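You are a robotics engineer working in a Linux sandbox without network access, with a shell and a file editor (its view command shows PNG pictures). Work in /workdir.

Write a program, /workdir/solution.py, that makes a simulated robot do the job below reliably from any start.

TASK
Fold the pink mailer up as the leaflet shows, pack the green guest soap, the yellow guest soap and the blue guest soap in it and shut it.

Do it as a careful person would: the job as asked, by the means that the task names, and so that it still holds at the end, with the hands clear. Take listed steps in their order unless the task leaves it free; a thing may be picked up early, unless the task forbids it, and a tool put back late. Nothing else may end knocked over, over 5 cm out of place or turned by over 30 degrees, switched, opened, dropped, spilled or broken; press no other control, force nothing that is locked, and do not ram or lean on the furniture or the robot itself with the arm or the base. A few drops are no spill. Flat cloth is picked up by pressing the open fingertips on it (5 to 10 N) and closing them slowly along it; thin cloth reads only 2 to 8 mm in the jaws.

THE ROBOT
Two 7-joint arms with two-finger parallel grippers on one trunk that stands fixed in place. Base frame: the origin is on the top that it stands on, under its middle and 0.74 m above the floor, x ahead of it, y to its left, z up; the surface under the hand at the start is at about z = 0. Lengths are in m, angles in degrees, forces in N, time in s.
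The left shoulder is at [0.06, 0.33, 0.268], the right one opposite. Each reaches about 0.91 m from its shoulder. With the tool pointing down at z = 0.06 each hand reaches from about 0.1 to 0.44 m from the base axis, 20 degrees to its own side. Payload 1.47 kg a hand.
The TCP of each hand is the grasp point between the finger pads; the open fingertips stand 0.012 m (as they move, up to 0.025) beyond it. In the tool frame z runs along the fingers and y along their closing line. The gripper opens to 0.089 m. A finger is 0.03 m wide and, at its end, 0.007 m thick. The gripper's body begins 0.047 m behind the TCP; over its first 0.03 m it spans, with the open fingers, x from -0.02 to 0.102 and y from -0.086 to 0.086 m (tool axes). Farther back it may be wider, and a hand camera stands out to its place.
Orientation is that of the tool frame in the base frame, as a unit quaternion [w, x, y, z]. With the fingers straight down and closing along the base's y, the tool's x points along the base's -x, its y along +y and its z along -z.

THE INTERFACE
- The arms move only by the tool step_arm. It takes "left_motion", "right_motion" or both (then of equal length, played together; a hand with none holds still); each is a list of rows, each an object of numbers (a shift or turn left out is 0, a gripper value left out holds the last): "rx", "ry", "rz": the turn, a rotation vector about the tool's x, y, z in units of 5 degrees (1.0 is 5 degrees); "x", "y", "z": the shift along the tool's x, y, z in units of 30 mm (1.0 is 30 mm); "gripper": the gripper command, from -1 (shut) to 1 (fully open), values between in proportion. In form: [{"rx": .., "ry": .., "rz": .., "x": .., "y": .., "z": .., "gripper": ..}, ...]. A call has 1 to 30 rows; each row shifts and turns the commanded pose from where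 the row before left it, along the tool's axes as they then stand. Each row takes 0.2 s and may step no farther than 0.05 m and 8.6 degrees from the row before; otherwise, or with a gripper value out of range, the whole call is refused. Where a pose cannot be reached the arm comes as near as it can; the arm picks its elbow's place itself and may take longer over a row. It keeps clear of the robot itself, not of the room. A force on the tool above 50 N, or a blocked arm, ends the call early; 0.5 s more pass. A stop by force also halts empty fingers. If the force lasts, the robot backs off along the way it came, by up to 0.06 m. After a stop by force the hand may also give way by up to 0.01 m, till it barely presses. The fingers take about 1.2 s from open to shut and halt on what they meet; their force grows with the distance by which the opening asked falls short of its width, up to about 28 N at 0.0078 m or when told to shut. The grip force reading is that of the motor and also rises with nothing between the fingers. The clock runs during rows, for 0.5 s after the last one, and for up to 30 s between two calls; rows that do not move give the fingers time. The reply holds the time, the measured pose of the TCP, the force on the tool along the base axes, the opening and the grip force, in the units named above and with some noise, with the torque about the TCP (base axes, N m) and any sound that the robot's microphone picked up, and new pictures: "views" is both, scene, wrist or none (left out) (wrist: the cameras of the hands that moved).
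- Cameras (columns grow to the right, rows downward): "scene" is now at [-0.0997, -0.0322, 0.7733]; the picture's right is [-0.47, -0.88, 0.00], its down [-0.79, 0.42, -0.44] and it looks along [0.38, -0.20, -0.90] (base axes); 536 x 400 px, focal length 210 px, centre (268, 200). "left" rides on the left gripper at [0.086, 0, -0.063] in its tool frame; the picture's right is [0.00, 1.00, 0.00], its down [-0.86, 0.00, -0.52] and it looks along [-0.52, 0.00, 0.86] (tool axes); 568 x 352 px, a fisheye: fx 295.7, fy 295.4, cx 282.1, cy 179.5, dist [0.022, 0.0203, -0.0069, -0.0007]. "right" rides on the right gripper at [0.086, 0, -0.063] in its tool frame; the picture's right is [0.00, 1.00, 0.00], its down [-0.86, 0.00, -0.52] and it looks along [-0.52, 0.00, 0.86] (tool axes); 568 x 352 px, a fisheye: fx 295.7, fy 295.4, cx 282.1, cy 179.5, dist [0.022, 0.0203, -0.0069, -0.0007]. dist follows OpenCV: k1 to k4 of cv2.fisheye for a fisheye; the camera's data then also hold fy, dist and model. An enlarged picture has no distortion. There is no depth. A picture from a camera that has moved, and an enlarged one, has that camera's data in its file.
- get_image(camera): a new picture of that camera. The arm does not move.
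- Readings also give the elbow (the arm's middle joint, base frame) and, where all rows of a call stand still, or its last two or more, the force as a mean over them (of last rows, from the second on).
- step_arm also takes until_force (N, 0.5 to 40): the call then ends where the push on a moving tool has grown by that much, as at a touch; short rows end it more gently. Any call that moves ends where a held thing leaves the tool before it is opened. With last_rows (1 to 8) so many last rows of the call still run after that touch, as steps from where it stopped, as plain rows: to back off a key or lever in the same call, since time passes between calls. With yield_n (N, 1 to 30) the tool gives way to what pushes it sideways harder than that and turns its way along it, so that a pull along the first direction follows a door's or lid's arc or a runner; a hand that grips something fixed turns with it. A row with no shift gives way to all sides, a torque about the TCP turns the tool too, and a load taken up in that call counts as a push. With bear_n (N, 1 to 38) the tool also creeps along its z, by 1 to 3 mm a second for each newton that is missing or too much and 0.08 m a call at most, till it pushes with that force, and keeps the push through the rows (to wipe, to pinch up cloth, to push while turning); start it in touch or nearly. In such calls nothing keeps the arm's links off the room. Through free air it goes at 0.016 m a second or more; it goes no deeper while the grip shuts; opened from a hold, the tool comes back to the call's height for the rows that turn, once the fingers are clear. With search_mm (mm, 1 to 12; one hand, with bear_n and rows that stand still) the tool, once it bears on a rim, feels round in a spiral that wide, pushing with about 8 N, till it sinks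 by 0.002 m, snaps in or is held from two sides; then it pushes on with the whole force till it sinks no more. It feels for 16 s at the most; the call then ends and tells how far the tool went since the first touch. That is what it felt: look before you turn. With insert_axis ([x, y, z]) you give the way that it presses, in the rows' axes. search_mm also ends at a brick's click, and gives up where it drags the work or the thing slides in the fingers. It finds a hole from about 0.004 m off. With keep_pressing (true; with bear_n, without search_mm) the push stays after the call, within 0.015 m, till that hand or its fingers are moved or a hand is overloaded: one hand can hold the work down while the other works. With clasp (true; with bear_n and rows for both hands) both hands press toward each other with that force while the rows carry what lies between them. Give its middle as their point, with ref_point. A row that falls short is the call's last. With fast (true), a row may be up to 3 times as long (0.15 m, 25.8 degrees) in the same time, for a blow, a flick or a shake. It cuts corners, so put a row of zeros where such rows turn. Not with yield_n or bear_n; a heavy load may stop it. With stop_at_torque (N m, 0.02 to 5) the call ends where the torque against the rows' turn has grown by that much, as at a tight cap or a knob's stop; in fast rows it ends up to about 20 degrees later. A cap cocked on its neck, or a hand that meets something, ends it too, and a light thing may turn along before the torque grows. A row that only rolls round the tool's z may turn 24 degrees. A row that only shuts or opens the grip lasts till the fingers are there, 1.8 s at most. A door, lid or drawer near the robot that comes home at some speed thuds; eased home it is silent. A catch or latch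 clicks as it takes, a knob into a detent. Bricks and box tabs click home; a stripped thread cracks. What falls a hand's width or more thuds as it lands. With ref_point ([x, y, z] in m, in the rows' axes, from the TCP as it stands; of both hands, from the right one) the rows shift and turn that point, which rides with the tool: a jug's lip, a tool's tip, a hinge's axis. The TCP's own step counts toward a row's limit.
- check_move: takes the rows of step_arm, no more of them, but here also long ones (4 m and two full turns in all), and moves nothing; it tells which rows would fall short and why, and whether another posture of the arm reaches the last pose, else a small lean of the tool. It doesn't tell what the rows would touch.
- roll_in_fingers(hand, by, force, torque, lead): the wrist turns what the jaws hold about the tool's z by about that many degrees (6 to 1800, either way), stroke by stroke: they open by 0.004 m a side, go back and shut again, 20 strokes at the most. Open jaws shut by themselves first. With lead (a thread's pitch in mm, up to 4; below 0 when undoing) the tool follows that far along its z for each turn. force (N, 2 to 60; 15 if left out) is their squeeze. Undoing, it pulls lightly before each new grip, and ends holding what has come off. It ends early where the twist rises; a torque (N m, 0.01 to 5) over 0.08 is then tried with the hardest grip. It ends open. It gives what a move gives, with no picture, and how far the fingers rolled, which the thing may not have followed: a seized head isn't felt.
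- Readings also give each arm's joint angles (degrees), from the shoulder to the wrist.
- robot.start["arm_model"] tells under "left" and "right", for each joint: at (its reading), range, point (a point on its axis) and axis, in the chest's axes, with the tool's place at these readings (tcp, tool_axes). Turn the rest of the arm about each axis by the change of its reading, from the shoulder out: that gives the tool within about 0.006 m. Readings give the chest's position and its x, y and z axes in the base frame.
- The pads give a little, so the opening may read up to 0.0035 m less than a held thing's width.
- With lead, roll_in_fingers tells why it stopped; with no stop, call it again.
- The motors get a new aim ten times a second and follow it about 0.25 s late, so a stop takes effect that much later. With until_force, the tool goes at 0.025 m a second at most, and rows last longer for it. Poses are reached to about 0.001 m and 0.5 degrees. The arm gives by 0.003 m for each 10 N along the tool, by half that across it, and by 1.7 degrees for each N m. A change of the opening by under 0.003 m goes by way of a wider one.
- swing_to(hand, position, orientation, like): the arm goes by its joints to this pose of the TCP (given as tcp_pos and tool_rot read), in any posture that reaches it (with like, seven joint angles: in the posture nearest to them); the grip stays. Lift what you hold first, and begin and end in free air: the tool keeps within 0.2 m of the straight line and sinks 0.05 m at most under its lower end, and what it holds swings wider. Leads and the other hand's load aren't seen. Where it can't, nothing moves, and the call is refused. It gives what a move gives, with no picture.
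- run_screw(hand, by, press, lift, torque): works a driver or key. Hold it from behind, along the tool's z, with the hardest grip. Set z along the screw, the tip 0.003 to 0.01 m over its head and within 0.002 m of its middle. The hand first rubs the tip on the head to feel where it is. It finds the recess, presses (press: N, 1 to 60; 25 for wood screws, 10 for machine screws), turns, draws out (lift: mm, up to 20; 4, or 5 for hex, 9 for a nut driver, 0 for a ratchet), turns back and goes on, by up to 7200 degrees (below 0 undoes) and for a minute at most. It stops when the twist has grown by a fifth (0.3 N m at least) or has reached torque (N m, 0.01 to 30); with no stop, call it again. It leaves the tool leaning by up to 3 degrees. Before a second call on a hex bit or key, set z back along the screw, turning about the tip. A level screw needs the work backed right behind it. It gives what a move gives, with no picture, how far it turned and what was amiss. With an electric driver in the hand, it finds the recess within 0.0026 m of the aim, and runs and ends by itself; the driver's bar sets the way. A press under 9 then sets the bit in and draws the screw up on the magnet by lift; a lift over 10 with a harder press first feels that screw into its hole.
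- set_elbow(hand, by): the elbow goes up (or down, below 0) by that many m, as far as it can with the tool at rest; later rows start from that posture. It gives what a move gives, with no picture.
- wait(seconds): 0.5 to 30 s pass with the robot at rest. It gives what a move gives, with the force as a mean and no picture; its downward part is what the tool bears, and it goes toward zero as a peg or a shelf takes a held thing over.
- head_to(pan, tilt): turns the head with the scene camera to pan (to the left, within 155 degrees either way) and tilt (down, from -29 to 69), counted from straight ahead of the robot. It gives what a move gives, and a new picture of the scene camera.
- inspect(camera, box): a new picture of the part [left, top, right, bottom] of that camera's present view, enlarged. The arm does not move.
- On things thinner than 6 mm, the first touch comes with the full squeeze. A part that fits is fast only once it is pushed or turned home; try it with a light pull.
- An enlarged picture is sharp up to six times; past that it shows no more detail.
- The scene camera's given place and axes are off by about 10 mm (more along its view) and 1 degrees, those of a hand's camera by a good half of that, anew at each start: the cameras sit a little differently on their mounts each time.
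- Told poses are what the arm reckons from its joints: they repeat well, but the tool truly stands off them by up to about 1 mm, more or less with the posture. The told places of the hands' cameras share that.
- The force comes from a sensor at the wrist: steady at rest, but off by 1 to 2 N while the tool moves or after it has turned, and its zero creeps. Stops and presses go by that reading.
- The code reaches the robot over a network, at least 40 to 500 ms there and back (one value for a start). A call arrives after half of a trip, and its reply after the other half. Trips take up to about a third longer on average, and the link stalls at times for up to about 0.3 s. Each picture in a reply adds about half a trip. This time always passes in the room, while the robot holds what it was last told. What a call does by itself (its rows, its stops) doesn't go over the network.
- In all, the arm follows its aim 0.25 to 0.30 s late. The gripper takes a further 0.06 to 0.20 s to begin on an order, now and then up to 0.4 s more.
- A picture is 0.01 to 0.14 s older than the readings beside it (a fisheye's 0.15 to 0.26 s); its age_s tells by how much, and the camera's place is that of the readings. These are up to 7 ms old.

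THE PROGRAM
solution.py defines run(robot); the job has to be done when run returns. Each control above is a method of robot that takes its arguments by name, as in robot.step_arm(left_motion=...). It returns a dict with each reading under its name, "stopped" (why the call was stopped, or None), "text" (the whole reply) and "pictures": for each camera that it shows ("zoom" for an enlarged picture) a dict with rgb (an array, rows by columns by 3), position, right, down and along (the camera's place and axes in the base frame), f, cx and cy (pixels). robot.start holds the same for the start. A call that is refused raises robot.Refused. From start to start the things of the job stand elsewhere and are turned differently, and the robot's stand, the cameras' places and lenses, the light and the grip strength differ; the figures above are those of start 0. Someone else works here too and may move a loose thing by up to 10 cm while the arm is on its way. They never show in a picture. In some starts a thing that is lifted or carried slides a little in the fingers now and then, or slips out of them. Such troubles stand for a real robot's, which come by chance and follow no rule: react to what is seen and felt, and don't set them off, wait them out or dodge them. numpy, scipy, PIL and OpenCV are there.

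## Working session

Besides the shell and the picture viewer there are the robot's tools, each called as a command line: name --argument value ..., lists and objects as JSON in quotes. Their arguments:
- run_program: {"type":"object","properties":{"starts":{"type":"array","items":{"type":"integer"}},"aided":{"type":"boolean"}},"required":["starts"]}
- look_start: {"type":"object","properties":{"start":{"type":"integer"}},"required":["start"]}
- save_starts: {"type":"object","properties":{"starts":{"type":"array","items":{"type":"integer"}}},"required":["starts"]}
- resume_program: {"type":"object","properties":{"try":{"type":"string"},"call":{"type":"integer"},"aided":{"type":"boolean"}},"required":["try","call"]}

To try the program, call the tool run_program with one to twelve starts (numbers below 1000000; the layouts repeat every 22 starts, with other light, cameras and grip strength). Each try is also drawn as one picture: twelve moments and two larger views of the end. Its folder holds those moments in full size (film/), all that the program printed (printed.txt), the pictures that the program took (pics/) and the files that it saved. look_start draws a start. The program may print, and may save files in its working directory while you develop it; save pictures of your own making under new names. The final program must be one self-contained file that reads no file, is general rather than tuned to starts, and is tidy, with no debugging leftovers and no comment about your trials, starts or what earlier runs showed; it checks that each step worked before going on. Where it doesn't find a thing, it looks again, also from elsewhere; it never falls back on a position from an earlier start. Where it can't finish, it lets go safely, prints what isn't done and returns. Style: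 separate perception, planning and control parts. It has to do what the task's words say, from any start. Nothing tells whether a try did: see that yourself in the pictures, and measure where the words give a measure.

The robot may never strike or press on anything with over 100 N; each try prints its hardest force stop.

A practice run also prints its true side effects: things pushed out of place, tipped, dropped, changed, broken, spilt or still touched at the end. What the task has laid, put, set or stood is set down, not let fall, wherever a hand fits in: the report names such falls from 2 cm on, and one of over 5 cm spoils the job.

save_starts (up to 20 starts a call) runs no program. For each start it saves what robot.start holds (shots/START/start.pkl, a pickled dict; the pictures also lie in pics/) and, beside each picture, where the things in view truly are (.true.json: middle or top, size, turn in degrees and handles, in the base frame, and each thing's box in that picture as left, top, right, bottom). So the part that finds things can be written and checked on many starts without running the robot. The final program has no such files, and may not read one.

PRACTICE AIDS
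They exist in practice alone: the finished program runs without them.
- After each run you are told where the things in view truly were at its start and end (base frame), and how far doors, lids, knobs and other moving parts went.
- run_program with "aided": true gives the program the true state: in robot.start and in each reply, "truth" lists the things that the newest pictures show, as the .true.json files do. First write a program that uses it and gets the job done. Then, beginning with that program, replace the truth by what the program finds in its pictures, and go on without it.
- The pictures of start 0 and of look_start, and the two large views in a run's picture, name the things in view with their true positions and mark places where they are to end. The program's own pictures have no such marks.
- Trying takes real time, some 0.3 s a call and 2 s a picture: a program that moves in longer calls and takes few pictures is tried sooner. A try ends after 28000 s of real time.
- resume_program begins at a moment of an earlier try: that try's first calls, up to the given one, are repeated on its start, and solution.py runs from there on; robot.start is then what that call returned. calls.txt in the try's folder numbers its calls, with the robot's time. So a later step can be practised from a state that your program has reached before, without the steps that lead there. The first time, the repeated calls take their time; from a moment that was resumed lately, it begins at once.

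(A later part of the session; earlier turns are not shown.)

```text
truly, at the start (base frame, m): pink mailer middle [0.146, 0.171, 0.002], turned 92.0 degrees; green guest soap middle [0.164, -0.28, 0.01], turned -13.0 degrees; pink mailer inside top [0.142, 0.171, 0.003], turned 92.0 degrees; yellow guest soap middle [0.148, -0.144, 0.01], turned 175.0 degrees; blue guest soap middle [0.097, 0.501, 0.01], turned -23.0 degrees; pink mailer left front ear middle [0.228, 0.052, 0.002], turned to -0.0 degrees (shut 90.0, open 0.0); pink mailer front wall middle [0.224, 0.174, 0.002], turned to 0.0 degrees (shut 90.0, open 0.0); pink mailer left outer wall middle [0.151, 0.041, 0.002], turned to -0.0 degrees (shut 90.0, open 0.0); pink mailer left wall top middle [0.153, 0.011, 0.002], turned to -0.0 degrees (shut 90.0, open 0.0); pink mailer right front ear middle [0.217, 0.296, 0.002], turned to -0.0 degrees (shut 90.0, open 0.0); pink mailer left inner wall middle [0.154, -0.018, 0.002], turned to 0.0 degrees (shut 90.0, open 0.0); pink mailer right inner wall middle [0.138, 0.359, 0.002], turned to 0.0 degrees (shut 90.0, open 0.0); pink mailer right wall top middle [0.139, 0.33, 0.002], turned to 0.0 degrees (shut 90.0, open 0.0); pink mailer right outer wall middle [0.14, 0.301, 0.002], turned to -0.0 degrees (shut 90.0, open 0.0)
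truly, at the end (base frame, m): pink mailer middle [0.266, 0.147, 0.002], turned -89.0 degrees; pink mailer left wall top middle [0.265, 0.247, 0.055], turned to 84.7 degrees (shut 90.0, open 0.0); pink mailer lid middle [0.267, 0.147, 0.053], turned to 90.5 degrees (shut 90.0, open 0.0); pink mailer left lid wing middle [0.265, 0.238, 0.034], turned to 92.4 degrees (shut 90.0, open 0.0); pink mailer left inner wall middle [0.265, 0.244, 0.029], turned to 94.5 degrees (shut 90.0, open 0.0); pink mailer left outer wall middle [0.265, 0.251, 0.028], turned to 89.5 degrees (shut 90.0, open 0.0); pink mailer back wall middle [0.317, 0.148, 0.028], turned to 91.4 degrees (shut 90.0, open 0.0); pink mailer tuck flap middle [0.217, 0.146, 0.028], turned to 89.0 degrees (shut 90.0, open 0.0); pink mailer front wall middle [0.214, 0.146, 0.028], turned to 88.4 degrees (shut 90.0, open 0.0); pink mailer right wall top middle [0.268, 0.047, 0.055], turned to 87.2 degrees (shut 90.0, open 0.0); pink mailer right lid wing middle [0.268, 0.057, 0.034], turned to 96.7 degrees (shut 90.0, open 0.0); pink mailer right inner wall middle [0.268, 0.051, 0.029], turned to 92.1 degrees (shut 90.0, open 0.0); pink mailer right outer wall middle [0.268, 0.044, 0.028], turned to 89.5 degrees (shut 90.0, open 0.0); pink mailer right front ear middle [0.238, 0.047, 0.027], turned to 89.8 degrees (shut 90.0, open 0.0)
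truly, parts that move: pink mailer left front ear turns from 90 (shut) to 0 (open) degrees: -0 at the start, -26.4 to 171.6 on the way, 89.8 at the end; pink mailer front wall turns from 90 (shut) to 0 (open) degrees: 0 at the start, 0 to 145.7 on the way, 88.4 at the end; pink mailer left outer wall turns from 90 (shut) to 0 (open) degrees: -0 at the start, -0 to 90.4 on the way, 89.5 at the end; pink mailer left wall top turns from 90 (shut) to 0 (open) degrees: -0 at the start, -0 to 97.4 on the way, 84.7 at the end; pink mailer right front ear turns from 90 (shut) to 0 (open) degrees: -0 at the start, -26.4 to 170.6 on the way, 89.8 at the end; pink mailer left inner wall turns from 90 (shut) to 0 (open) degrees: 0 at the start, 0 to 108.1 on the way, 94.5 at the end; pink mailer right inner wall turns from 90 (shut) to 0 (open) degrees: 0 at the start, 0 to 108.6 on the way, 92.1 at the end; pink mailer right wall top turns from 90 (shut) to 0 (open) degrees: 0 at the start, -0.3 to 97.7 on the way, 87.2 at the end
park one: a pose is out of reach
The mailer is folded, packed and shut.
```

```bash
cd /workdir && cp -r src keep/src_098 && wc -l src/*.py && cat src/a_base.py
```

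```text
   319 src/a_base.py
   441 src/b_perception.py
   636 src/c_planning.py
   170 src/d_control.py
   480 src/e_job.py
  2046 total
"""Fold the pink mailer as its leaflet shows, pack the three guest soaps in it and shut it.

Lengths are in mm, angles in degrees and forces in N. The file has five parts: models, perception,
planning, control and the job itself.

A hand's pose is an array of seven numbers: the point between its fingertips (x, y, z), the bearing of its
camera, the lean of its wrist toward x and toward y, and the gap between its fingers.
"""
import functools
import heapq
import itertools
import math
import re

import cv2
import numpy as np
from scipy import ndimage
from scipy.spatial.transform import Rotation

# ======================================================================================================
# Models: geometry, the robot and the things
# ======================================================================================================

LEFT, RIGHT = -1, 1
NAME = {LEFT: "left", RIGHT: "right"}
WIDE = 88.8                                 # gap of the open fingers
PAD = 6.4                                   # thickness of a fingertip
BLADE = 15.0                                # half the width of a fingertip
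TO_END, TO_MIDDLE, TO_FRONT = 0, 180, 270   # which way a hand's camera points over the mailer
BASE = {LEFT: np.array([60, 330]), RIGHT: np.array([60, -330])}
POSTS = np.array([(0, 0), *BASE.values()])  # the mast and the bases of the arms
SOAPS, SOAP_SIZE = ("green", "yellow", "blue"), np.array([70.0, 45.0, 20.0])


class Trouble(Exception):
    """An action did not go as planned."""


class Blocked(Trouble):
    """An arm could not follow its path."""


def sin(angle):
    return math.sin(math.radians(angle))


def cos(angle):
    return math.cos(math.radians(angle))


def wrap(angle):
    return (angle + 180) % 360 - 180


def bearing(vector):
    return math.degrees(math.atan2(vector[1], vector[0]))


def spin(angle):
    return np.array([[cos(angle), -sin(angle)], [sin(angle), cos(angle)]])


def turn(rotation_vector):
    return Rotation.from_rotvec(np.radians(rotation_vector)).as_matrix()


def shifted(pose, xy=(0, 0), z=0):
    return pose + np.array([xy[0], xy[1], z, 0, 0, 0, 0])


def at_height(pose, z):
    return shifted(pose, z=z - pose[2])


def with_gap(pose, gap):
    return np.append(pose[:6], gap)


def finger_reach(gap):
    """How far the fingertips stand beyond the TCP."""
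    return float(np.interp(gap, [0, 20, 40, 60, 75, WIDE], [24.5, 25.3, 24.3, 21.2, 17.4, 12.3]))


def tool_axes(pose):
    c, s = cos(pose[3]), sin(pose[3])
    return turn([-pose[5], pose[4], 0]) @ np.array([[c, s, 0], [s, -c, 0], [0, 0, -1]])


def tcp_of(pose):
    axes = tool_axes(pose)
    return pose[:3] - axes[:, 2] * finger_reach(pose[6]), axes


def drawn_back(pose, distance):
    return pose - np.append(tool_axes(pose)[:, 2] * distance, np.zeros(4))


def pose_change(a, b):
    change = b - a
    change[3] = wrap(change[3])
    return change


def steps_needed(a, b, pace, turn_pace=7):
    change = pose_change(a, b)
    return max(1, math.ceil(np.linalg.norm(change[:3]) / pace), math.ceil(np.linalg.norm(change[3:6]) / turn_pace))


def between(a, b, steps):
    """Even steps from pose a to pose b; the fingers go to their new gap at once."""
    return [with_gap(b - pose_change(a, b) * (1 - k / steps), b[6]) for k in range(1, steps + 1)]


def sampled(path, pace, turn_pace):
    legs = [between(a, b, steps_needed(a, b, pace, turn_pace)) for a, b in zip(path, path[1:])]
    return sum(legs, [path[0]])


def block_points(*limits):
    """A grid of points through a block, given the low and high end along each axis."""
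    lines = [np.linspace(low, high, 2 + int((high - low) / 22)) for low, high in limits]
    return np.stack(np.meshgrid(*lines), -1).reshape(-1, len(limits))


HAND_SHAPES = {}


def hand_points(pose):
    """Points that fill the hand: fingers, knuckles, body, plug and camera."""
    gap = round(pose[6])
    if gap not in HAND_SHAPES:
        half, body = gap / 2, 47.5 + finger_reach(gap)
        points = np.vstack([
            block_points((-BLADE, BLADE), (half, half + PAD), (0, 41)),
            block_points((-8, 8), (half + PAD, half + 13.4), (10, 41)),
            block_points((-14, 14), (half, half + 26), (50, 60)),
            block_points((-7, 7), (40, 50 + 0.39 * gap), (58 + 0.15 * gap, 72 + 0.15 * gap)),
            block_points((-23, 23), (0, 48), (body, body + 30)),
            block_points((-30, 30), (0, 46), (body + 30, body + 75)),
            block_points((-32, 32), (0, 32), (body + 75, body + 220)),
            block_points((-53, -30), (0, 13), (body + 29, body + 75)),
            block_points((30, 80), (0, 10), (body + 45, body + 70)),
            block_points((72, 103), (0, 12), (body + 13, body + 50))])
        HAND_SHAPES[gap] = np.vstack([points * [1, 1, -1], points * [1, -1, -1]])
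    return pose[:3] + HAND_SHAPES[gap] @ tool_axes(pose).T


class Frame:
    """A place and a turn on the table."""

    def __init__(self, x, y, yaw):
        self.xy, self.yaw = np.array([x, y], float), float(yaw)

    def way(self, X, Y):
        return spin(self.yaw) @ [X, Y]

    def point(self, X, Y, z=0):
        return np.append(self.xy + self.way(X, Y), z)

    def placed(self, points):
        return np.concatenate([points[..., :2] @ spin(self.yaw).T + self.xy, points[..., 2:]], -1)

    def local(self, points):
        return np.concatenate([(points[..., :2] - self.xy) @ spin(self.yaw), points[..., 2:]], -1)

    def toward(self, other, part):
        return Frame(*(self.xy + (other.xy - self.xy) * part), self.yaw + wrap(other.yaw - self.yaw) * part)

    def off(self, other, radius=150):
        """How far a point at that radius may lie from where the other frame would put it."""
        return np.linalg.norm(self.xy - other.xy) + radius * abs(math.radians(wrap(self.yaw - other.yaw)))

    def pose(self, side, X, Y, z, camera, out=0, back=0, gap=0, at=(0, 0, 0)):
        """A pose as for the right hand, mirrored for the left one; `at` is the point of the fingers that is meant."""
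        pose = np.array([*self.point(side * X, Y, z), self.yaw + 90 + side * (camera - 90),
                         *self.way(side * out, back), gap])
        if any(at):
            pose[:3] -= tool_axes(pose) @ [at[0], side * at[1], at[2]]
        return pose


def mailer_panels():
    """The flat blank: each panel's parent, a point of its crease, the way to its free edge, and its outline.

    X runs along the box toward the right arm, and Y from the middle of the bottom toward the lid.
    """
    def across(half):
        return half + [(-x, y) for x, y in half[::-1]]

    def along(half):
        return half + [(x, -y) for x, y in half[::-1]]

    panels = {
        "bottom": (None, (0, 0), (0, 1), across([(103.2, -51.5), (103.2, 51.5)])),
        "front": ("bottom", (0, -51.5), (0, -1),
                  across([(100, -51.5), (100, -104.5), (11, -104.5), (8, -97), (3, -94)])),
        "back": ("bottom", (0, 51.5), (0, 1), across([(100, 51.5), (100, 104.5)])),
        "lid": ("back", (0, 104.5), (0, 1), across([(92, 104.5), (92, 204.3)])),
        "tuck": ("lid", (0, 204.3), (0, 1), across([(87.5, 204.3), (86.7, 232), (84.5, 240), (78.5, 247), (69, 250)])),
    }
    ear = [(100, 54.7), (143.5, 54.7), (147, 58), (147, 87.8), (123, 100.7), (100, 102.7)]
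    wing = [(92, 107), (103, 110), (114, 118), (126, 131), (135.7, 148), (135.7, 182), (92, 197)]
    for side in NAME:
        for name, parent, outline in (
                ("front ear", "front", [(x, -y) for x, y in ear]),
                ("back ear", "back", ear),
                ("wing", "lid", wing),
                ("outer", "bottom", along([(103.2, 53), (156.2, 53)])),
                ("top", ("outer", side), along([(156.2, 48.7), (163.2, 48.5)])),
                ("inner", ("top", side), along([(163.2, 48.5), (214.2, 47), (214.2, 10), (217, 8.5)]))):
            panels[name, side] = (parent, (side * outline[0][0], 0), (side, 0), [(side * x, y) for x, y in outline])
    return {name: (parent, crease, out, np.array(outline, float))
            for name, (parent, crease, out, outline) in panels.items()}


PANELS = mailer_panels()
HALF_CARD = 1.5


def outline_distance(points, outline):
    """How far flat points lie outside an outline; below zero inside it."""
    sides = np.roll(outline, -1, 0) - outline
    to = points[:, None, :2] - outline
    along = np.clip((to * sides).sum(2) / (sides * sides).sum(1), 0, 1)
    distance = np.linalg.norm(to - along[..., None] * sides, axis=2).min(1)
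    cross = sides[:, 0] * to[..., 1] - sides[:, 1] * to[..., 0]
    crossings = ((to[..., 1] < 0) != (to[..., 1] < sides[:, 1])) & (cross * sides[:, 1] > 0)
    return np.where(crossings.sum(1) % 2, -distance, distance)


class Mailer(Frame):
    """Where the mailer lies and how far each of its creases is folded."""

    def __init__(self, x, y, yaw, folds=()):
        super().__init__(x, y, yaw)
        self.folds = {**dict.fromkeys(PANELS, 0.0), **dict(folds)}

    def moved(self, place):
        return Mailer(*place.xy, place.yaw, self.folds)

    def folded(self, folds):
        return Mailer(*self.xy, self.yaw, {**self.folds, **dict(folds)})

    def panel_frames(self):
        """For each panel, the turn and shift that take a point (X, Y, 0) of the flat blank to the base frame."""
        frames = {None: (turn([0, 0, self.yaw]), self.point(0, 0, HALF_CARD))}
        folds = turn([np.array([out[1], -out[0], 0]) * self.folds[name] for name, (_, _, out, _) in PANELS.items()])
        for fold, (name, (parent, crease, _, _)) in zip(folds, PANELS.items()):
            axes, origin = frames[parent]
            crease = np.append(crease, 0)
            frames[name] = axes @ fold, origin + axes @ (crease - fold @ crease)
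        del frames[None]
        return frames

    def distance(self, points):
        """How near the points come to the card."""
        gaps = []
        for name, (axes, origin) in self.panel_frames().items():
            flat = (points - origin) @ axes
            beside = np.maximum(outline_distance(flat, PANELS[name][3]), 0)
            gaps.append(np.hypot(beside, np.maximum(abs(flat[:, 2]) - HALF_CARD, 0)))
        return np.min(gaps, 0)


def soap_distance(soap, points):
    beyond = abs(soap.local(points) - [0, 0, SOAP_SIZE[2] / 2]) - SOAP_SIZE / 2
    return np.linalg.norm(np.maximum(beyond, 0), axis=-1)


class Arm:
    """The kinematics of one arm, worked out for several postures at once: one row of joint angles each."""

    def __init__(self, model, chest):
        self.at, self.limits = np.array(model["at"]), np.array(model["range"])
        self.points = (np.array([*model["point"], model["tcp"]]) + chest) * 1000
        self.axes = np.array(model["axis"]) / np.linalg.norm(model["axis"], axis=1)[:, None]
        self.tool = np.array(model["tool_axes"]).T

    def forward(self, joints):
        """A point on each joint's axis and then the TCP, the direction of each axis, and the tool's axes."""
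        steps = turn((self.axes * (joints - self.at)[..., None]).reshape(-1, 3)).reshape(-1, 7, 3, 3)
        turns = np.stack(list(itertools.accumulate(steps.swapaxes(0, 1), np.matmul)), 1)
        links, axes = (np.einsum("nkij,kj->nki", turns, rest) for rest in (np.diff(self.points, axis=0), self.axes))
        return np.cumsum(np.insert(links, 0, self.points[0], 1), 1), axes, turns[:, -1] @ self.tool

    def follow(self, joints, pose, swivels=None):
        """The postures that reach a pose with the least motion, and which of them do reach it.

        `swivels` are wishes for the third joint, which sets how far the elbow leans.
        """
        goal, wanted = tcp_of(pose)
        for _ in range(8 if swivels is None else 30):
            points, axes, tool = self.forward(joints)
            miss = np.hstack([(goal - points[:, -1]) / 300, Rotation.from_matrix(wanted @ tool.swapaxes(1, 2)).as_rotvec()])
            effect = np.dstack([np.cross(axes, points[:, -1:] - points[:, :-1]) / 300, axes])
            jacobian = effect.swapaxes(1, 2)
            inverse = effect @ np.linalg.inv(jacobian @ effect + 1e-4 * np.eye(6))
            step = np.degrees(inverse @ miss[..., None])[..., 0]
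            if swivels is not None:
                step += (np.eye(7) - inverse @ jacobian)[:, 2] * (swivels - joints[:, 2])[:, None]
            size = np.abs(step).max(1)
            joints = joints + step * 15 / np.maximum(size, 15)[:, None]
            if size.max() < 1:
                break
        return joints, size < 1

    def postures(self, pose, swivels):
        sense, heading = self.axes[0, 2], bearing(pose[:2] + 4 * pose[4:6] - self.points[0, :2])
        guess = [sense * heading, -25, 0, 145, 0, 50, sense * wrap(heading - pose[3])]
        joints, reached = self.follow(np.tile(guess, (len(swivels), 1)), pose, swivels)
        joints[:, 6] = wrap(joints[:, 6])
        return joints, reached

    def play(self, joints):
        """How many degrees a posture is from the joints' ends, from folding onto itself and from a dead point."""
        ends = np.minimum(joints - self.limits[:, 0], self.limits[:, 1] - joints).min(1)
        _, shoulder, swivel, elbow, roll, *_ = joints.T
        folding = self.limits[3, 1] - elbow - 0.25 * np.maximum(swivel - 15, 0) - 0.06 * np.maximum(roll, 0)
        return np.min([ends - 1, folding - 1, np.hypot(shoulder, abs(swivel) - 90) - 15], 0)
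```

```bash
cd /workdir && cat src/e_job.py
```

```text
# ======================================================================================================
# The job: the steps in their order, each one checked by a look
# ======================================================================================================

class Unfinished(Exception):
    """A step failed every time it was tried."""


def succeeds(action, *arguments):
    try:
        action(*arguments)
    except Trouble as trouble:
        print(f"{action.__name__.replace('_', ' ')}: {trouble}")
        return False
    return True


class Job:
    def __init__(self, robot):
        self.hands = Hands(robot)
        self.eyes = Eyes(self.hands.call)
        self.planner = Planner(robot.start)
        self.expected, self.at_work = None, []
        self.latched, self.set_down, self.pressed = set(), set(), False

    @property
    def scene(self):
        return self.eyes.scene

    @property
    def mailer(self):
        return self.scene.mailer

    @property
    def folds(self):
        return self.scene.mailer.folds

    def run(self):
        self.step("finding the mailer", lambda: self.scene, self.survey)
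        lead = self.planner.lead
        self.fold_long_walls(lead)
        for side in (-lead, lead):
            self.fold_side(side)
        self.pack()
        self.shut(lead)

    # ------------------------------------------------------------------ the order of work

    def fold_long_walls(self, side):
        self.step("raising the lid", lambda: lid_slope(self.folds) > 33, self.raise_lid, -side, at="flat", tries=4)
        self.step("standing the lid", lambda: lid_slope(self.folds) > 68, self.stand_lid, side, at="lid")
        self.step("lifting the front wall", lambda: self.folds["front"] > 16, self.lift_front, side, at="front", tries=6)
        self.step("folding the front wall", lambda: self.folds["front"] > 82, self.fold_front, side, at="front")
        self.step("folding the back wall", lambda: self.folds["back"] > 82, self.fold_back, side, at=-side)

    def fold_side(self, side):
        name = NAME[side]
        self.step(f"folding the {name} ears", lambda: min(self.folds["front ear", side], self.folds["back ear", side]) > 65,
                  self.fold_ears, side, at=side)
        self.step(f"lifting the {name} side", lambda: side_chord(self.folds, side) > 36, self.lift_side, side,
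                  at=side, first=self.set_lid_upright, tries=5)
        self.step(f"locking the {name} side", lambda: side in self.latched, self.lock_side, side,
                  at=side, first=self.set_lid_upright, tries=4)

    def pack(self):
        for _ in range(4 * len(SOAPS)):
            sides = {self.planner.nearer_side(soap) for colour, soap in self.scene.soaps.items() if colour in self.unpacked()}
            if sides:
                side = min(sides, key=lambda side: self.mailer.off(self.planner.stations[side]))
                self.prepare(side)
                self.attempt(self.pack_next, side)
            elif self.unpacked():
                self.attempt(self.seek_soaps)
        if self.unpacked():
            raise Unfinished("packing the soaps: " + ", ".join(self.unpacked()))

    def shut(self, side):
        for wing in (side, -side):
            self.step(f"folding the {NAME[wing]} wing", lambda: self.folds["wing", wing] > 86, self.fold_wing, wing, at=wing)
        self.step("bending the tuck", lambda: self.folds["tuck"] > 17, self.bend_tuck, side, at="shut")
        self.step("folding the tuck", lambda: self.folds["tuck"] > 40, self.fold_tuck, side)
        self.step("folding the lid", lambda: lid_slope(self.folds) > 115, self.fold_lid, side)
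        self.step("tucking in", lambda: lid_slope(self.folds) > 155, self.tuck_in, side, tries=4)
        self.step("shutting the lid", lambda: self.pressed and lid_slope(self.folds) > 177, self.press_lid, side)

    def step(self, name, done, action, *arguments, at=None, first=None, tries=3):
        """Repeats an action, with the mailer at its station, until a look shows that it has worked."""
        for _ in range(tries):
            if not done() and at:
                self.prepare(at)
            if not done() and first:
                first(*arguments)
            if not done():
                self.attempt(action, *arguments)
        if not done():
            raise Unfinished(name)

    def prepare(self, name):
        """Clears the soaps out of the way and brings the mailer to a station."""
        station = self.planner.stations[name]
        for _ in range(24 if name == "flat" else 7):
            stray = [colour for colour, soap in self.scene.soaps.items()
                     if len(self.latched) < 2 and self.planner.in_the_way(soap)]
            if stray:
                self.attempt(self.park_one, stray)
            elif self.mailer.off(station) < (7 if name == "flat" else 14):
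                return
            else:
                self.attempt(self.carry if lid_slope(self.folds) > 62 else self.clasp, station)
        raise Unfinished("bringing the mailer to where it can be folded")

    def attempt(self, action, *arguments):
        """Carries an action out as far as it goes, clears the view and looks at what came of it."""
        self.expected = None
        succeeds(action, *arguments)
        for outlook in (LOOKOUT, *OUTLOOKS[::-1]):
            if succeeds(self.withdraw, outlook) and (not self.scene or self.eyes.look(self.expected or self.mailer)):
                return
        raise Unfinished("finding the mailer again")

    def expect(self, folds=(), place=None):
        """Tells the next look what the action under way should come to."""
        self.expected = self.mailer.moved(place or self.mailer).folded(folds)

    # ------------------------------------------------------------------ getting about

    def hover(self, side, path):
        """Brings a hand to above the start of a path, in a posture that suits all of it."""
        leeway, joints = self.planner.rehearse(side, path)
        if leeway < -10:
            raise Trouble("the arm has no room for that")
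        gate, *way_in = self.planner.way_in(side, path[0])
        self.hands.swing(side, gate, joints)
        self.at_work.append(side)
        self.hands.move({side: way_in})

    def reach(self, side, path):
        if side not in self.at_work:
            self.hover(side, path)
        self.hands.go({side: at_height(path[0], max(10, path[0][2]))})

    def land(self, side, path):
        """Comes down on the mailer at the start of a path, after a last glance from just above it."""
        self.reach(side, [shifted(path[0], z=45)] + path)
        self.eyes.confirm(NAME[-side])
        self.hands.move({side: path[0]}, 12)
        self.hands.settle(side)

    def withdraw(self, outlook):
        """Lifts the hands off, takes them out in the reverse order of their coming, and swings them to an outlook."""
        hands = self.hands
        hands.rise(hands.busy)
        while self.at_work:
            hands.rise(self.at_work[-1])
            side = self.at_work.pop()
            hands.move({side: self.planner.way_in(side, hands.aim[side])[::-1]})
        for side in NAME:
            self.swing_to(side, outlook)

    def swing_to(self, side, outlook):
        pose = AHEAD.pose(side, *outlook)
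        if not np.array_equal(pose, self.hands.aim[side]):
            self.hands.swing(side, pose, self.planner.best_posture(side, [pose])[1])

    def survey(self):
        self.eyes.turn_head()
        for side in NAME:
            self.hands.rise(side, LOOKOUT[2])
        views = []
        for outlook in OUTLOOKS:
            self.withdraw(outlook)
            views += self.eyes.all_views()
        self.eyes.survey(views)
        self.planner.lay_out(self.scene)

    # ------------------------------------------------------------------ moving the mailer

    def clasp(self, station):
        """Takes the blank between one finger of each hand and slides it toward a station.

        Fingertips have to bear on the table to meet the thin edge. One that would dig in waits for the card to come
        to it, and on a way where one would, both lift the blank a little.
        """
        hands, (stages, fingers) = self.hands, self.planner.next_slide(station)
        starts, ends = ({side: finger(stages[k], 6) for side, finger in fingers.items()} for k in (0, -1))
        for side in sorted(NAME, key=lambda side: starts[side][0] + side * starts[side][1]):
            self.hover(side, finger_path(fingers[side], stages))
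        hands.go({side: [drawn_back(pose, 150), drawn_back(pose, 50)] for side, pose in starts.items()})
        self.eyes.confirm(NAME[LEFT])
        hands.go({side: shifted(pose, z=10) for side, pose in starts.items()})
        heights = {side: pose[2] for side, pose in starts.items()}
        if max(heights.values()) < 9:
            heights = {side: max(z, heights[side] - 0.6) for side, z in hands.touch(starts).items()}

        def follow(mailers, clear, lift, pace, aside=0):
            hands.move({side: [at_height(finger(mailer, clear + side * aside), heights[side] + lift) for mailer in mailers]
                        for side, finger in fingers.items()}, pace)

        risk, waiting = max((dig_risk(side, [starts[side], finger(stages[0], 0)]), side) for side, finger in fingers.items())
        digs = any(dig_risk(side, [finger(stage, 0) for stage in stages]) > 0 for side, finger in fingers.items())
        lift = 2.5 if digs else -1.2
        self.expect(place=stages[-1])
        follow(stages[:1], 6, -1.2, 3)
        follow(stages[:1], -1.7, -1.2, 3, 7.7 * waiting * (risk > 0))
        follow(stages[:1], -1.7, lift, 1, 7.7 * waiting * (risk > 0))
        follow(stages[1:], -1.7, lift, 8)
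        follow(stages[-1:], 6, 3, 3)
        hands.move({side: drawn_back(pose, 150) for side, pose in ends.items()})

    def carry(self, station):
        """Slides the mailer by a finished side wall, or by the standing tuck while there is none."""
        hands, stages = self.hands, slide(self.mailer, self.mailer, station)

        def grips(side, mailers, gap, above=0):
            return [side_grip(mailer, side, 99.7, 30 + above, gap) if self.latched else tuck_grip(mailer, side, 0, gap, above)
                    for mailer in mailers]

        side = max(self.latched or NAME, key=lambda side: self.planner.rehearse(side, grips(side, stages, 36))[0])
        self.land(side, grips(side, stages[:1], 36, 30) + grips(side, stages, 36))
        hands.move({side: grips(side, stages[:1], 36)}, 12)
        hands.pinch(side, 14)
        self.expect(place=station)
        hands.move({side: grips(side, stages, 0, 1.5) + grips(side, stages[-1:], 0)}, 6)
        hands.grip(side, 30)
        hands.move({side: grips(side, stages[-1:], 30, 45)})

    # ------------------------------------------------------------------ folding

    def hold_down(self, side, path, hold, force, brace=(0, 0)):
        """The other hand presses the card to the table; this one goes to the start of its path."""
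        self.land(-side, [hold])
        self.hands.press(-side, force, brace)
        self.reach(side, path)

    def hold_for_side(self, side, path):
        """Holds the box by its far side wall once that stands, and by its bottom until then."""
        if -side in self.latched:
            self.land(-side, [side_grip(self.mailer, -side, 99.7, 18, 30)])
            self.hands.pinch(-side, 14)
            self.reach(side, path)
        else:
            self.hold_down(side, path, side_grip(self.mailer, -side, 76, 12, WIDE), 20)

    def raise_lid(self, side):
        mailer = self.mailer
        path = [lid_finger(mailer, side, 0, 202.5, 0)] + raise_lid(mailer, side)
        self.hold_down(side, path, mailer.pose(-side, 75, -35, 12, 20, gap=WIDE), 19)
        self.expect({"back": 36, "lid": 8})
        if lid_chord(self.folds) < 4:
            self.hands.bear(side, mailer.way(0, -1), 5.5)
            self.hands.move({side: loosen_lid(mailer, side, self.hands.aim[side])})
        self.hands.move({side: path[1:]})

    def push_lid(self, side, path, seconds):
        self.hold_down(side, path, self.mailer.pose(-side, 200, 10, 12, TO_FRONT), 25)
        self.hands.move({side: path}, 10)
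        self.hands.wait(seconds)
        self.hands.move({side: [pose for pose in path[::-1] if self.mailer.local(pose[:3])[1] < 130]})

    def stand_lid(self, side):
        self.expect({"back": 69, "lid": 9})
        self.push_lid(side, stand_lid(self.mailer, side, 134), 3)

    def fold_back(self, side):
        self.expect({"back": 87, **{("back ear", end): -12 for end in NAME}})
        self.push_lid(side, overfold_back(self.mailer, side), 30)

    def lift_front(self, side):
        edge = front_edge(self.mailer, side)
        path = [edge.pose(0, -5)] + edge.pry(4, 3.5, 55)
        self.hover(side, path)                  # the holding arm will bar the way there
        self.hold_down(side, path, self.mailer.pose(-side, -74, 12, 12, 20), 32)
        self.expect({"front": 24})
        push = self.hands.bear(side, -edge.out[:2], 9)
        self.hands.move({side: edge.pry(push, 3.5, 55) + edge.follow((45, 35, 25), (0, -3, -8))})

    def fold_front(self, side):
        mailer = self.mailer
        path = fold_front(mailer, side, 149)
        self.hold_down(side, path, mailer.pose(-side, 45, 16, 12, TO_FRONT, back=-6, gap=WIDE), 30, mailer.way(0, -5))
        self.expect({"front": 87, **{("front ear", end): -12 for end in NAME}})
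        self.hands.move({side: path})
        self.hands.wait(30)
        self.hands.move({side: leave_front(mailer, side, 149)})

    def fold_ears(self, side):
        strokes = fold_back_ear(self.mailer, side), fold_front_ear(self.mailer, side)
        self.hold_for_side(side, [pose for stroke in strokes for path in stroke for pose in path])
        self.expect({("back ear", side): 95, ("front ear", side): 95})
        for way_in, way_out in strokes:
            self.hands.move({side: way_in})
            self.hands.wait(5)
            self.hands.move({side: way_out})

    def lift_side(self, side):
        edge, rest = side_edge(self.mailer, side), side_chord(self.folds, side)
        start = [edge.pose(0, -5)] if rest < 7 else edge.follow([rest], -12) + edge.follow(sweep(rest, 60, 4), 2.5)
        upright = edge.follow([*sweep(65, 95, 5), *sweep(85, 45, 10)], 1) + [edge.pose(44, -15, -1, 8, 0)]
        self.hold_for_side(side, start + edge.pry(3, 0, 60) + upright)
        self.expect({("outer", side): 46})
        if rest < 7:
            start = edge.pry(self.hands.bear(side, -edge.out[:2], 6), 0, 60)
        self.hands.move({side: start + upright})

    def set_lid_upright(self, side):
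        """The ears lie low only if the back wall stands upright, but the wing of a lid beyond that bars the side flap."""
        slope = UPRIGHT
        for _ in range(2):
            if abs(lid_chord(self.folds) - UPRIGHT) > 1.3:
                self.attempt(self.trim_lid, side, slope)
                slope += np.clip(0.7 * (UPRIGHT - lid_chord(self.folds)), -5, 8)

    def trim_lid(self, side, slope):
        path = trim_lid(self.mailer, side, slope)
        self.hold_for_side(side, path)
        self.expect({"back": self.folds["back"] + UPRIGHT - lid_chord(self.folds)})
        self.hands.move({side: path})

    def lock_side(self, side):
        """Nudges the front wall upright, rolls the side over the ears and clicks its tab home."""
        mailer, hands = self.mailer, self.hands
        front = fold_front(mailer, side, 91) + leave_front(mailer, side, 91)
        if side_curl(self.folds, side) > 115:
            roll = roll_curled_side(mailer, side) + hook_side(mailer, side)[-1:]
        else:
            roll = roll_side(mailer, side) + hook_side(mailer, side)
        path = front + [at_height(front[-1], 130), at_height(roll[0], 130)] + roll
        self.hold_for_side(side, path + pinch_side(mailer, side))
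        self.expect({("outer", side): 90, ("top", side): 90, ("inner", side): 90,
                     ("front ear", side): 90, ("back ear", side): 90})
        hands.heard = ""
        hands.move({side: path})
        hands.move({side: pinch_side(mailer, side)}, 2.5)
        hands.wait(1)
        if not 5 < hands.gap(side) < 14:
            raise Trouble("the side did not roll down")
        hands.move({side: [side_grip(mailer, side, 100, z, 3) for z in (-2, 3.5)]}, 1)
        hands.grip(side, 25)
        hands.move({side: side_grip(mailer, side, 99.7, 70, 25)})
        hands.grip(side, 0)
        hands.move({side: [side_grip(mailer, side, 98, z, 0) for z in (62, 51.5, 62)]}, 1.5)
        if "click" in hands.heard:
            self.latched.add(side)

    # ------------------------------------------------------------------ the soaps

    def unpacked(self):
        return [colour for colour in SOAPS
                if colour not in self.set_down or not is_packed(self.mailer, self.scene.soaps[colour])]

    def park_one(self, colours):
        for colour in colours:
            plan = self.planner.parking(colour)
            if plan:
                return self.move_soap(colour, *plan)
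        raise Trouble("no soap can be set aside")

    def pack_next(self, side):
        near = [colour for colour, soap in self.scene.soaps.items()
                if colour in self.unpacked() and self.planner.nearer_side(soap) == side]
        for colour in near:
            plan = self.planner.packing(colour)
            if plan:
                self.set_down.discard(colour)
                self.move_soap(colour, *plan)
                self.set_down.add(colour)
                return
        self.park_one(near)

    def seek_soaps(self):
        for outlook in OUTLOOKS:
            self.withdraw(outlook)
            self.eyes.find_soaps(self.eyes.all_views())

    def move_soap(self, colour, grasp, path):
        try:
            self.carry_soap(grasp, [self.grasp_soap(colour, grasp, path), *path[1:]])
        except Blocked:
            self.planner.failures.append((colour, grasp.kind))
            raise

    def grasp_soap(self, colour, grasp, path):
        hands, side = self.hands, grasp.side
        if side * path[0][1] > 0:
            self.swing_to(-side, STANDBY)
        self.reach(side, [shifted(with_gap(path[0], grasp.open), z=60)] + path)
        soap = grasp.squared(self.eyes.confirm_soap(NAME[side], colour))
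        hands.move({side: [grasp.pose(soap, lift, grasp.open) for lift in (30, 0)]}, 12)
        hands.grip(side, grasp.tight)
        hands.wait(1)
        return grasp.pose(soap, 0, grasp.tight)

    def carry_soap(self, grasp, path):
        """Sets the soap down at the end of the path, or back at its start if the way turns out to be barred."""
        hands, side = self.hands, grasp.side
        try:
            hands.set_down(side, path, grasp.span)
        except Trouble:
            if hands.holds(side, grasp.span):
                reached = np.argmin([np.linalg.norm(pose[:3] - hands.aim[side][:3]) for pose in path[1:]])
                hands.set_down(side, path[reached + 1::-1], grasp.span)
            raise
        finally:
            loose = min(WIDE, max(hands.gap(side) + 2, grasp.width) + 5)
            hands.grip(side, loose)
            hands.wait(1)
        hands.move({side: with_gap(path[-2], loose)}, 10)

    # ------------------------------------------------------------------ shutting

    def fold_wing(self, side):
        way_in, way_out = fold_wing(self.mailer, side)
        self.land(-side, [tuck_grip(self.mailer, -side, 58, 40)])
        self.hands.pinch(-side, 6)
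        self.reach(side, way_in + way_out)
        self.expect({("wing", side): 96})
        self.hands.move({side: way_in})
        self.hands.wait(5)
        self.hands.move({side: way_out})

    def hold_by_rim(self, side, path):
        """The other hand leans on the outer edge of its side wall, clear of the closing lid."""
        hold = self.mailer.pose(-side, 104.7, -3, 56, TO_END, 20, at=(-7, 0, 0))
        self.land(-side, [shifted(hold, z=10)])
        self.hands.move({-side: [shifted(hold, z=2), shifted(hold, self.mailer.way(-2 * side, -1.5), -13.5)]}, 1)
        self.reach(side, path)

    def bend_tuck(self, side):
        def grip(tuck, gap=0, above=0):
            return tuck_grip(self.mailer, side, -15, gap, above, 14, tuck=tuck)

        rest = self.folds["tuck"]
        path = [grip(tuck) for tuck in (*sweep(rest, 55, 5), *sweep(50, 30, 5))]
        self.hold_by_rim(side, [grip(rest, 40, 45)] + path)
        self.hands.move({side: grip(rest, 40)}, 12)
        self.hands.pinch(side, 6)
        self.expect({"tuck": 26})
        self.hands.move({side: path})
        self.hands.grip(side, 30)
        self.hands.move({side: grip(30, 30, 60)})

    def fold_tuck(self, side):
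        path = fold_tuck(self.mailer, side)
        self.hold_by_rim(side, path)
        self.expect({"tuck": 50})
        self.hands.move({side: path})

    def fold_lid(self, side):
        path = lower_lid(self.mailer, side, 160)
        self.hold_by_rim(side, path)
        self.expect({"back": 91, "lid": 33})
        self.hands.move({side: path + path[:6:-2]})

    def tuck_in(self, side):
        path = tuck_in(self.mailer, side)
        self.hold_by_rim(side, path)
        self.expect({"back": 91, "lid": 87, "tuck": 91})
        self.hands.move({side: path})

    def press_lid(self, side):
        """Presses the lid home, and sets the front wall upright, which the tuck has pushed out."""
        lid, front = lower_lid(self.mailer, side, 182), fold_front(self.mailer, side, 90, -25)
        path = lid + [at_height(lid[-1], 70), at_height(front[0], 70)] + front + front[:1]
        self.hold_by_rim(side, path)
        self.expect({"lid": 180 - self.folds["back"], "tuck": 90})
        self.hands.move({side: path})
        self.pressed = True


def run(robot):
    job = Job(robot)
    try:
        job.run()
        print("The mailer is folded, packed and shut.")
    except Unfinished as reason:
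        print(f"Not done, nor anything after it: {reason}.")
        for side in (job.hands.busy, -job.hands.busy):
            succeeds(job.hands.rise, side)
```

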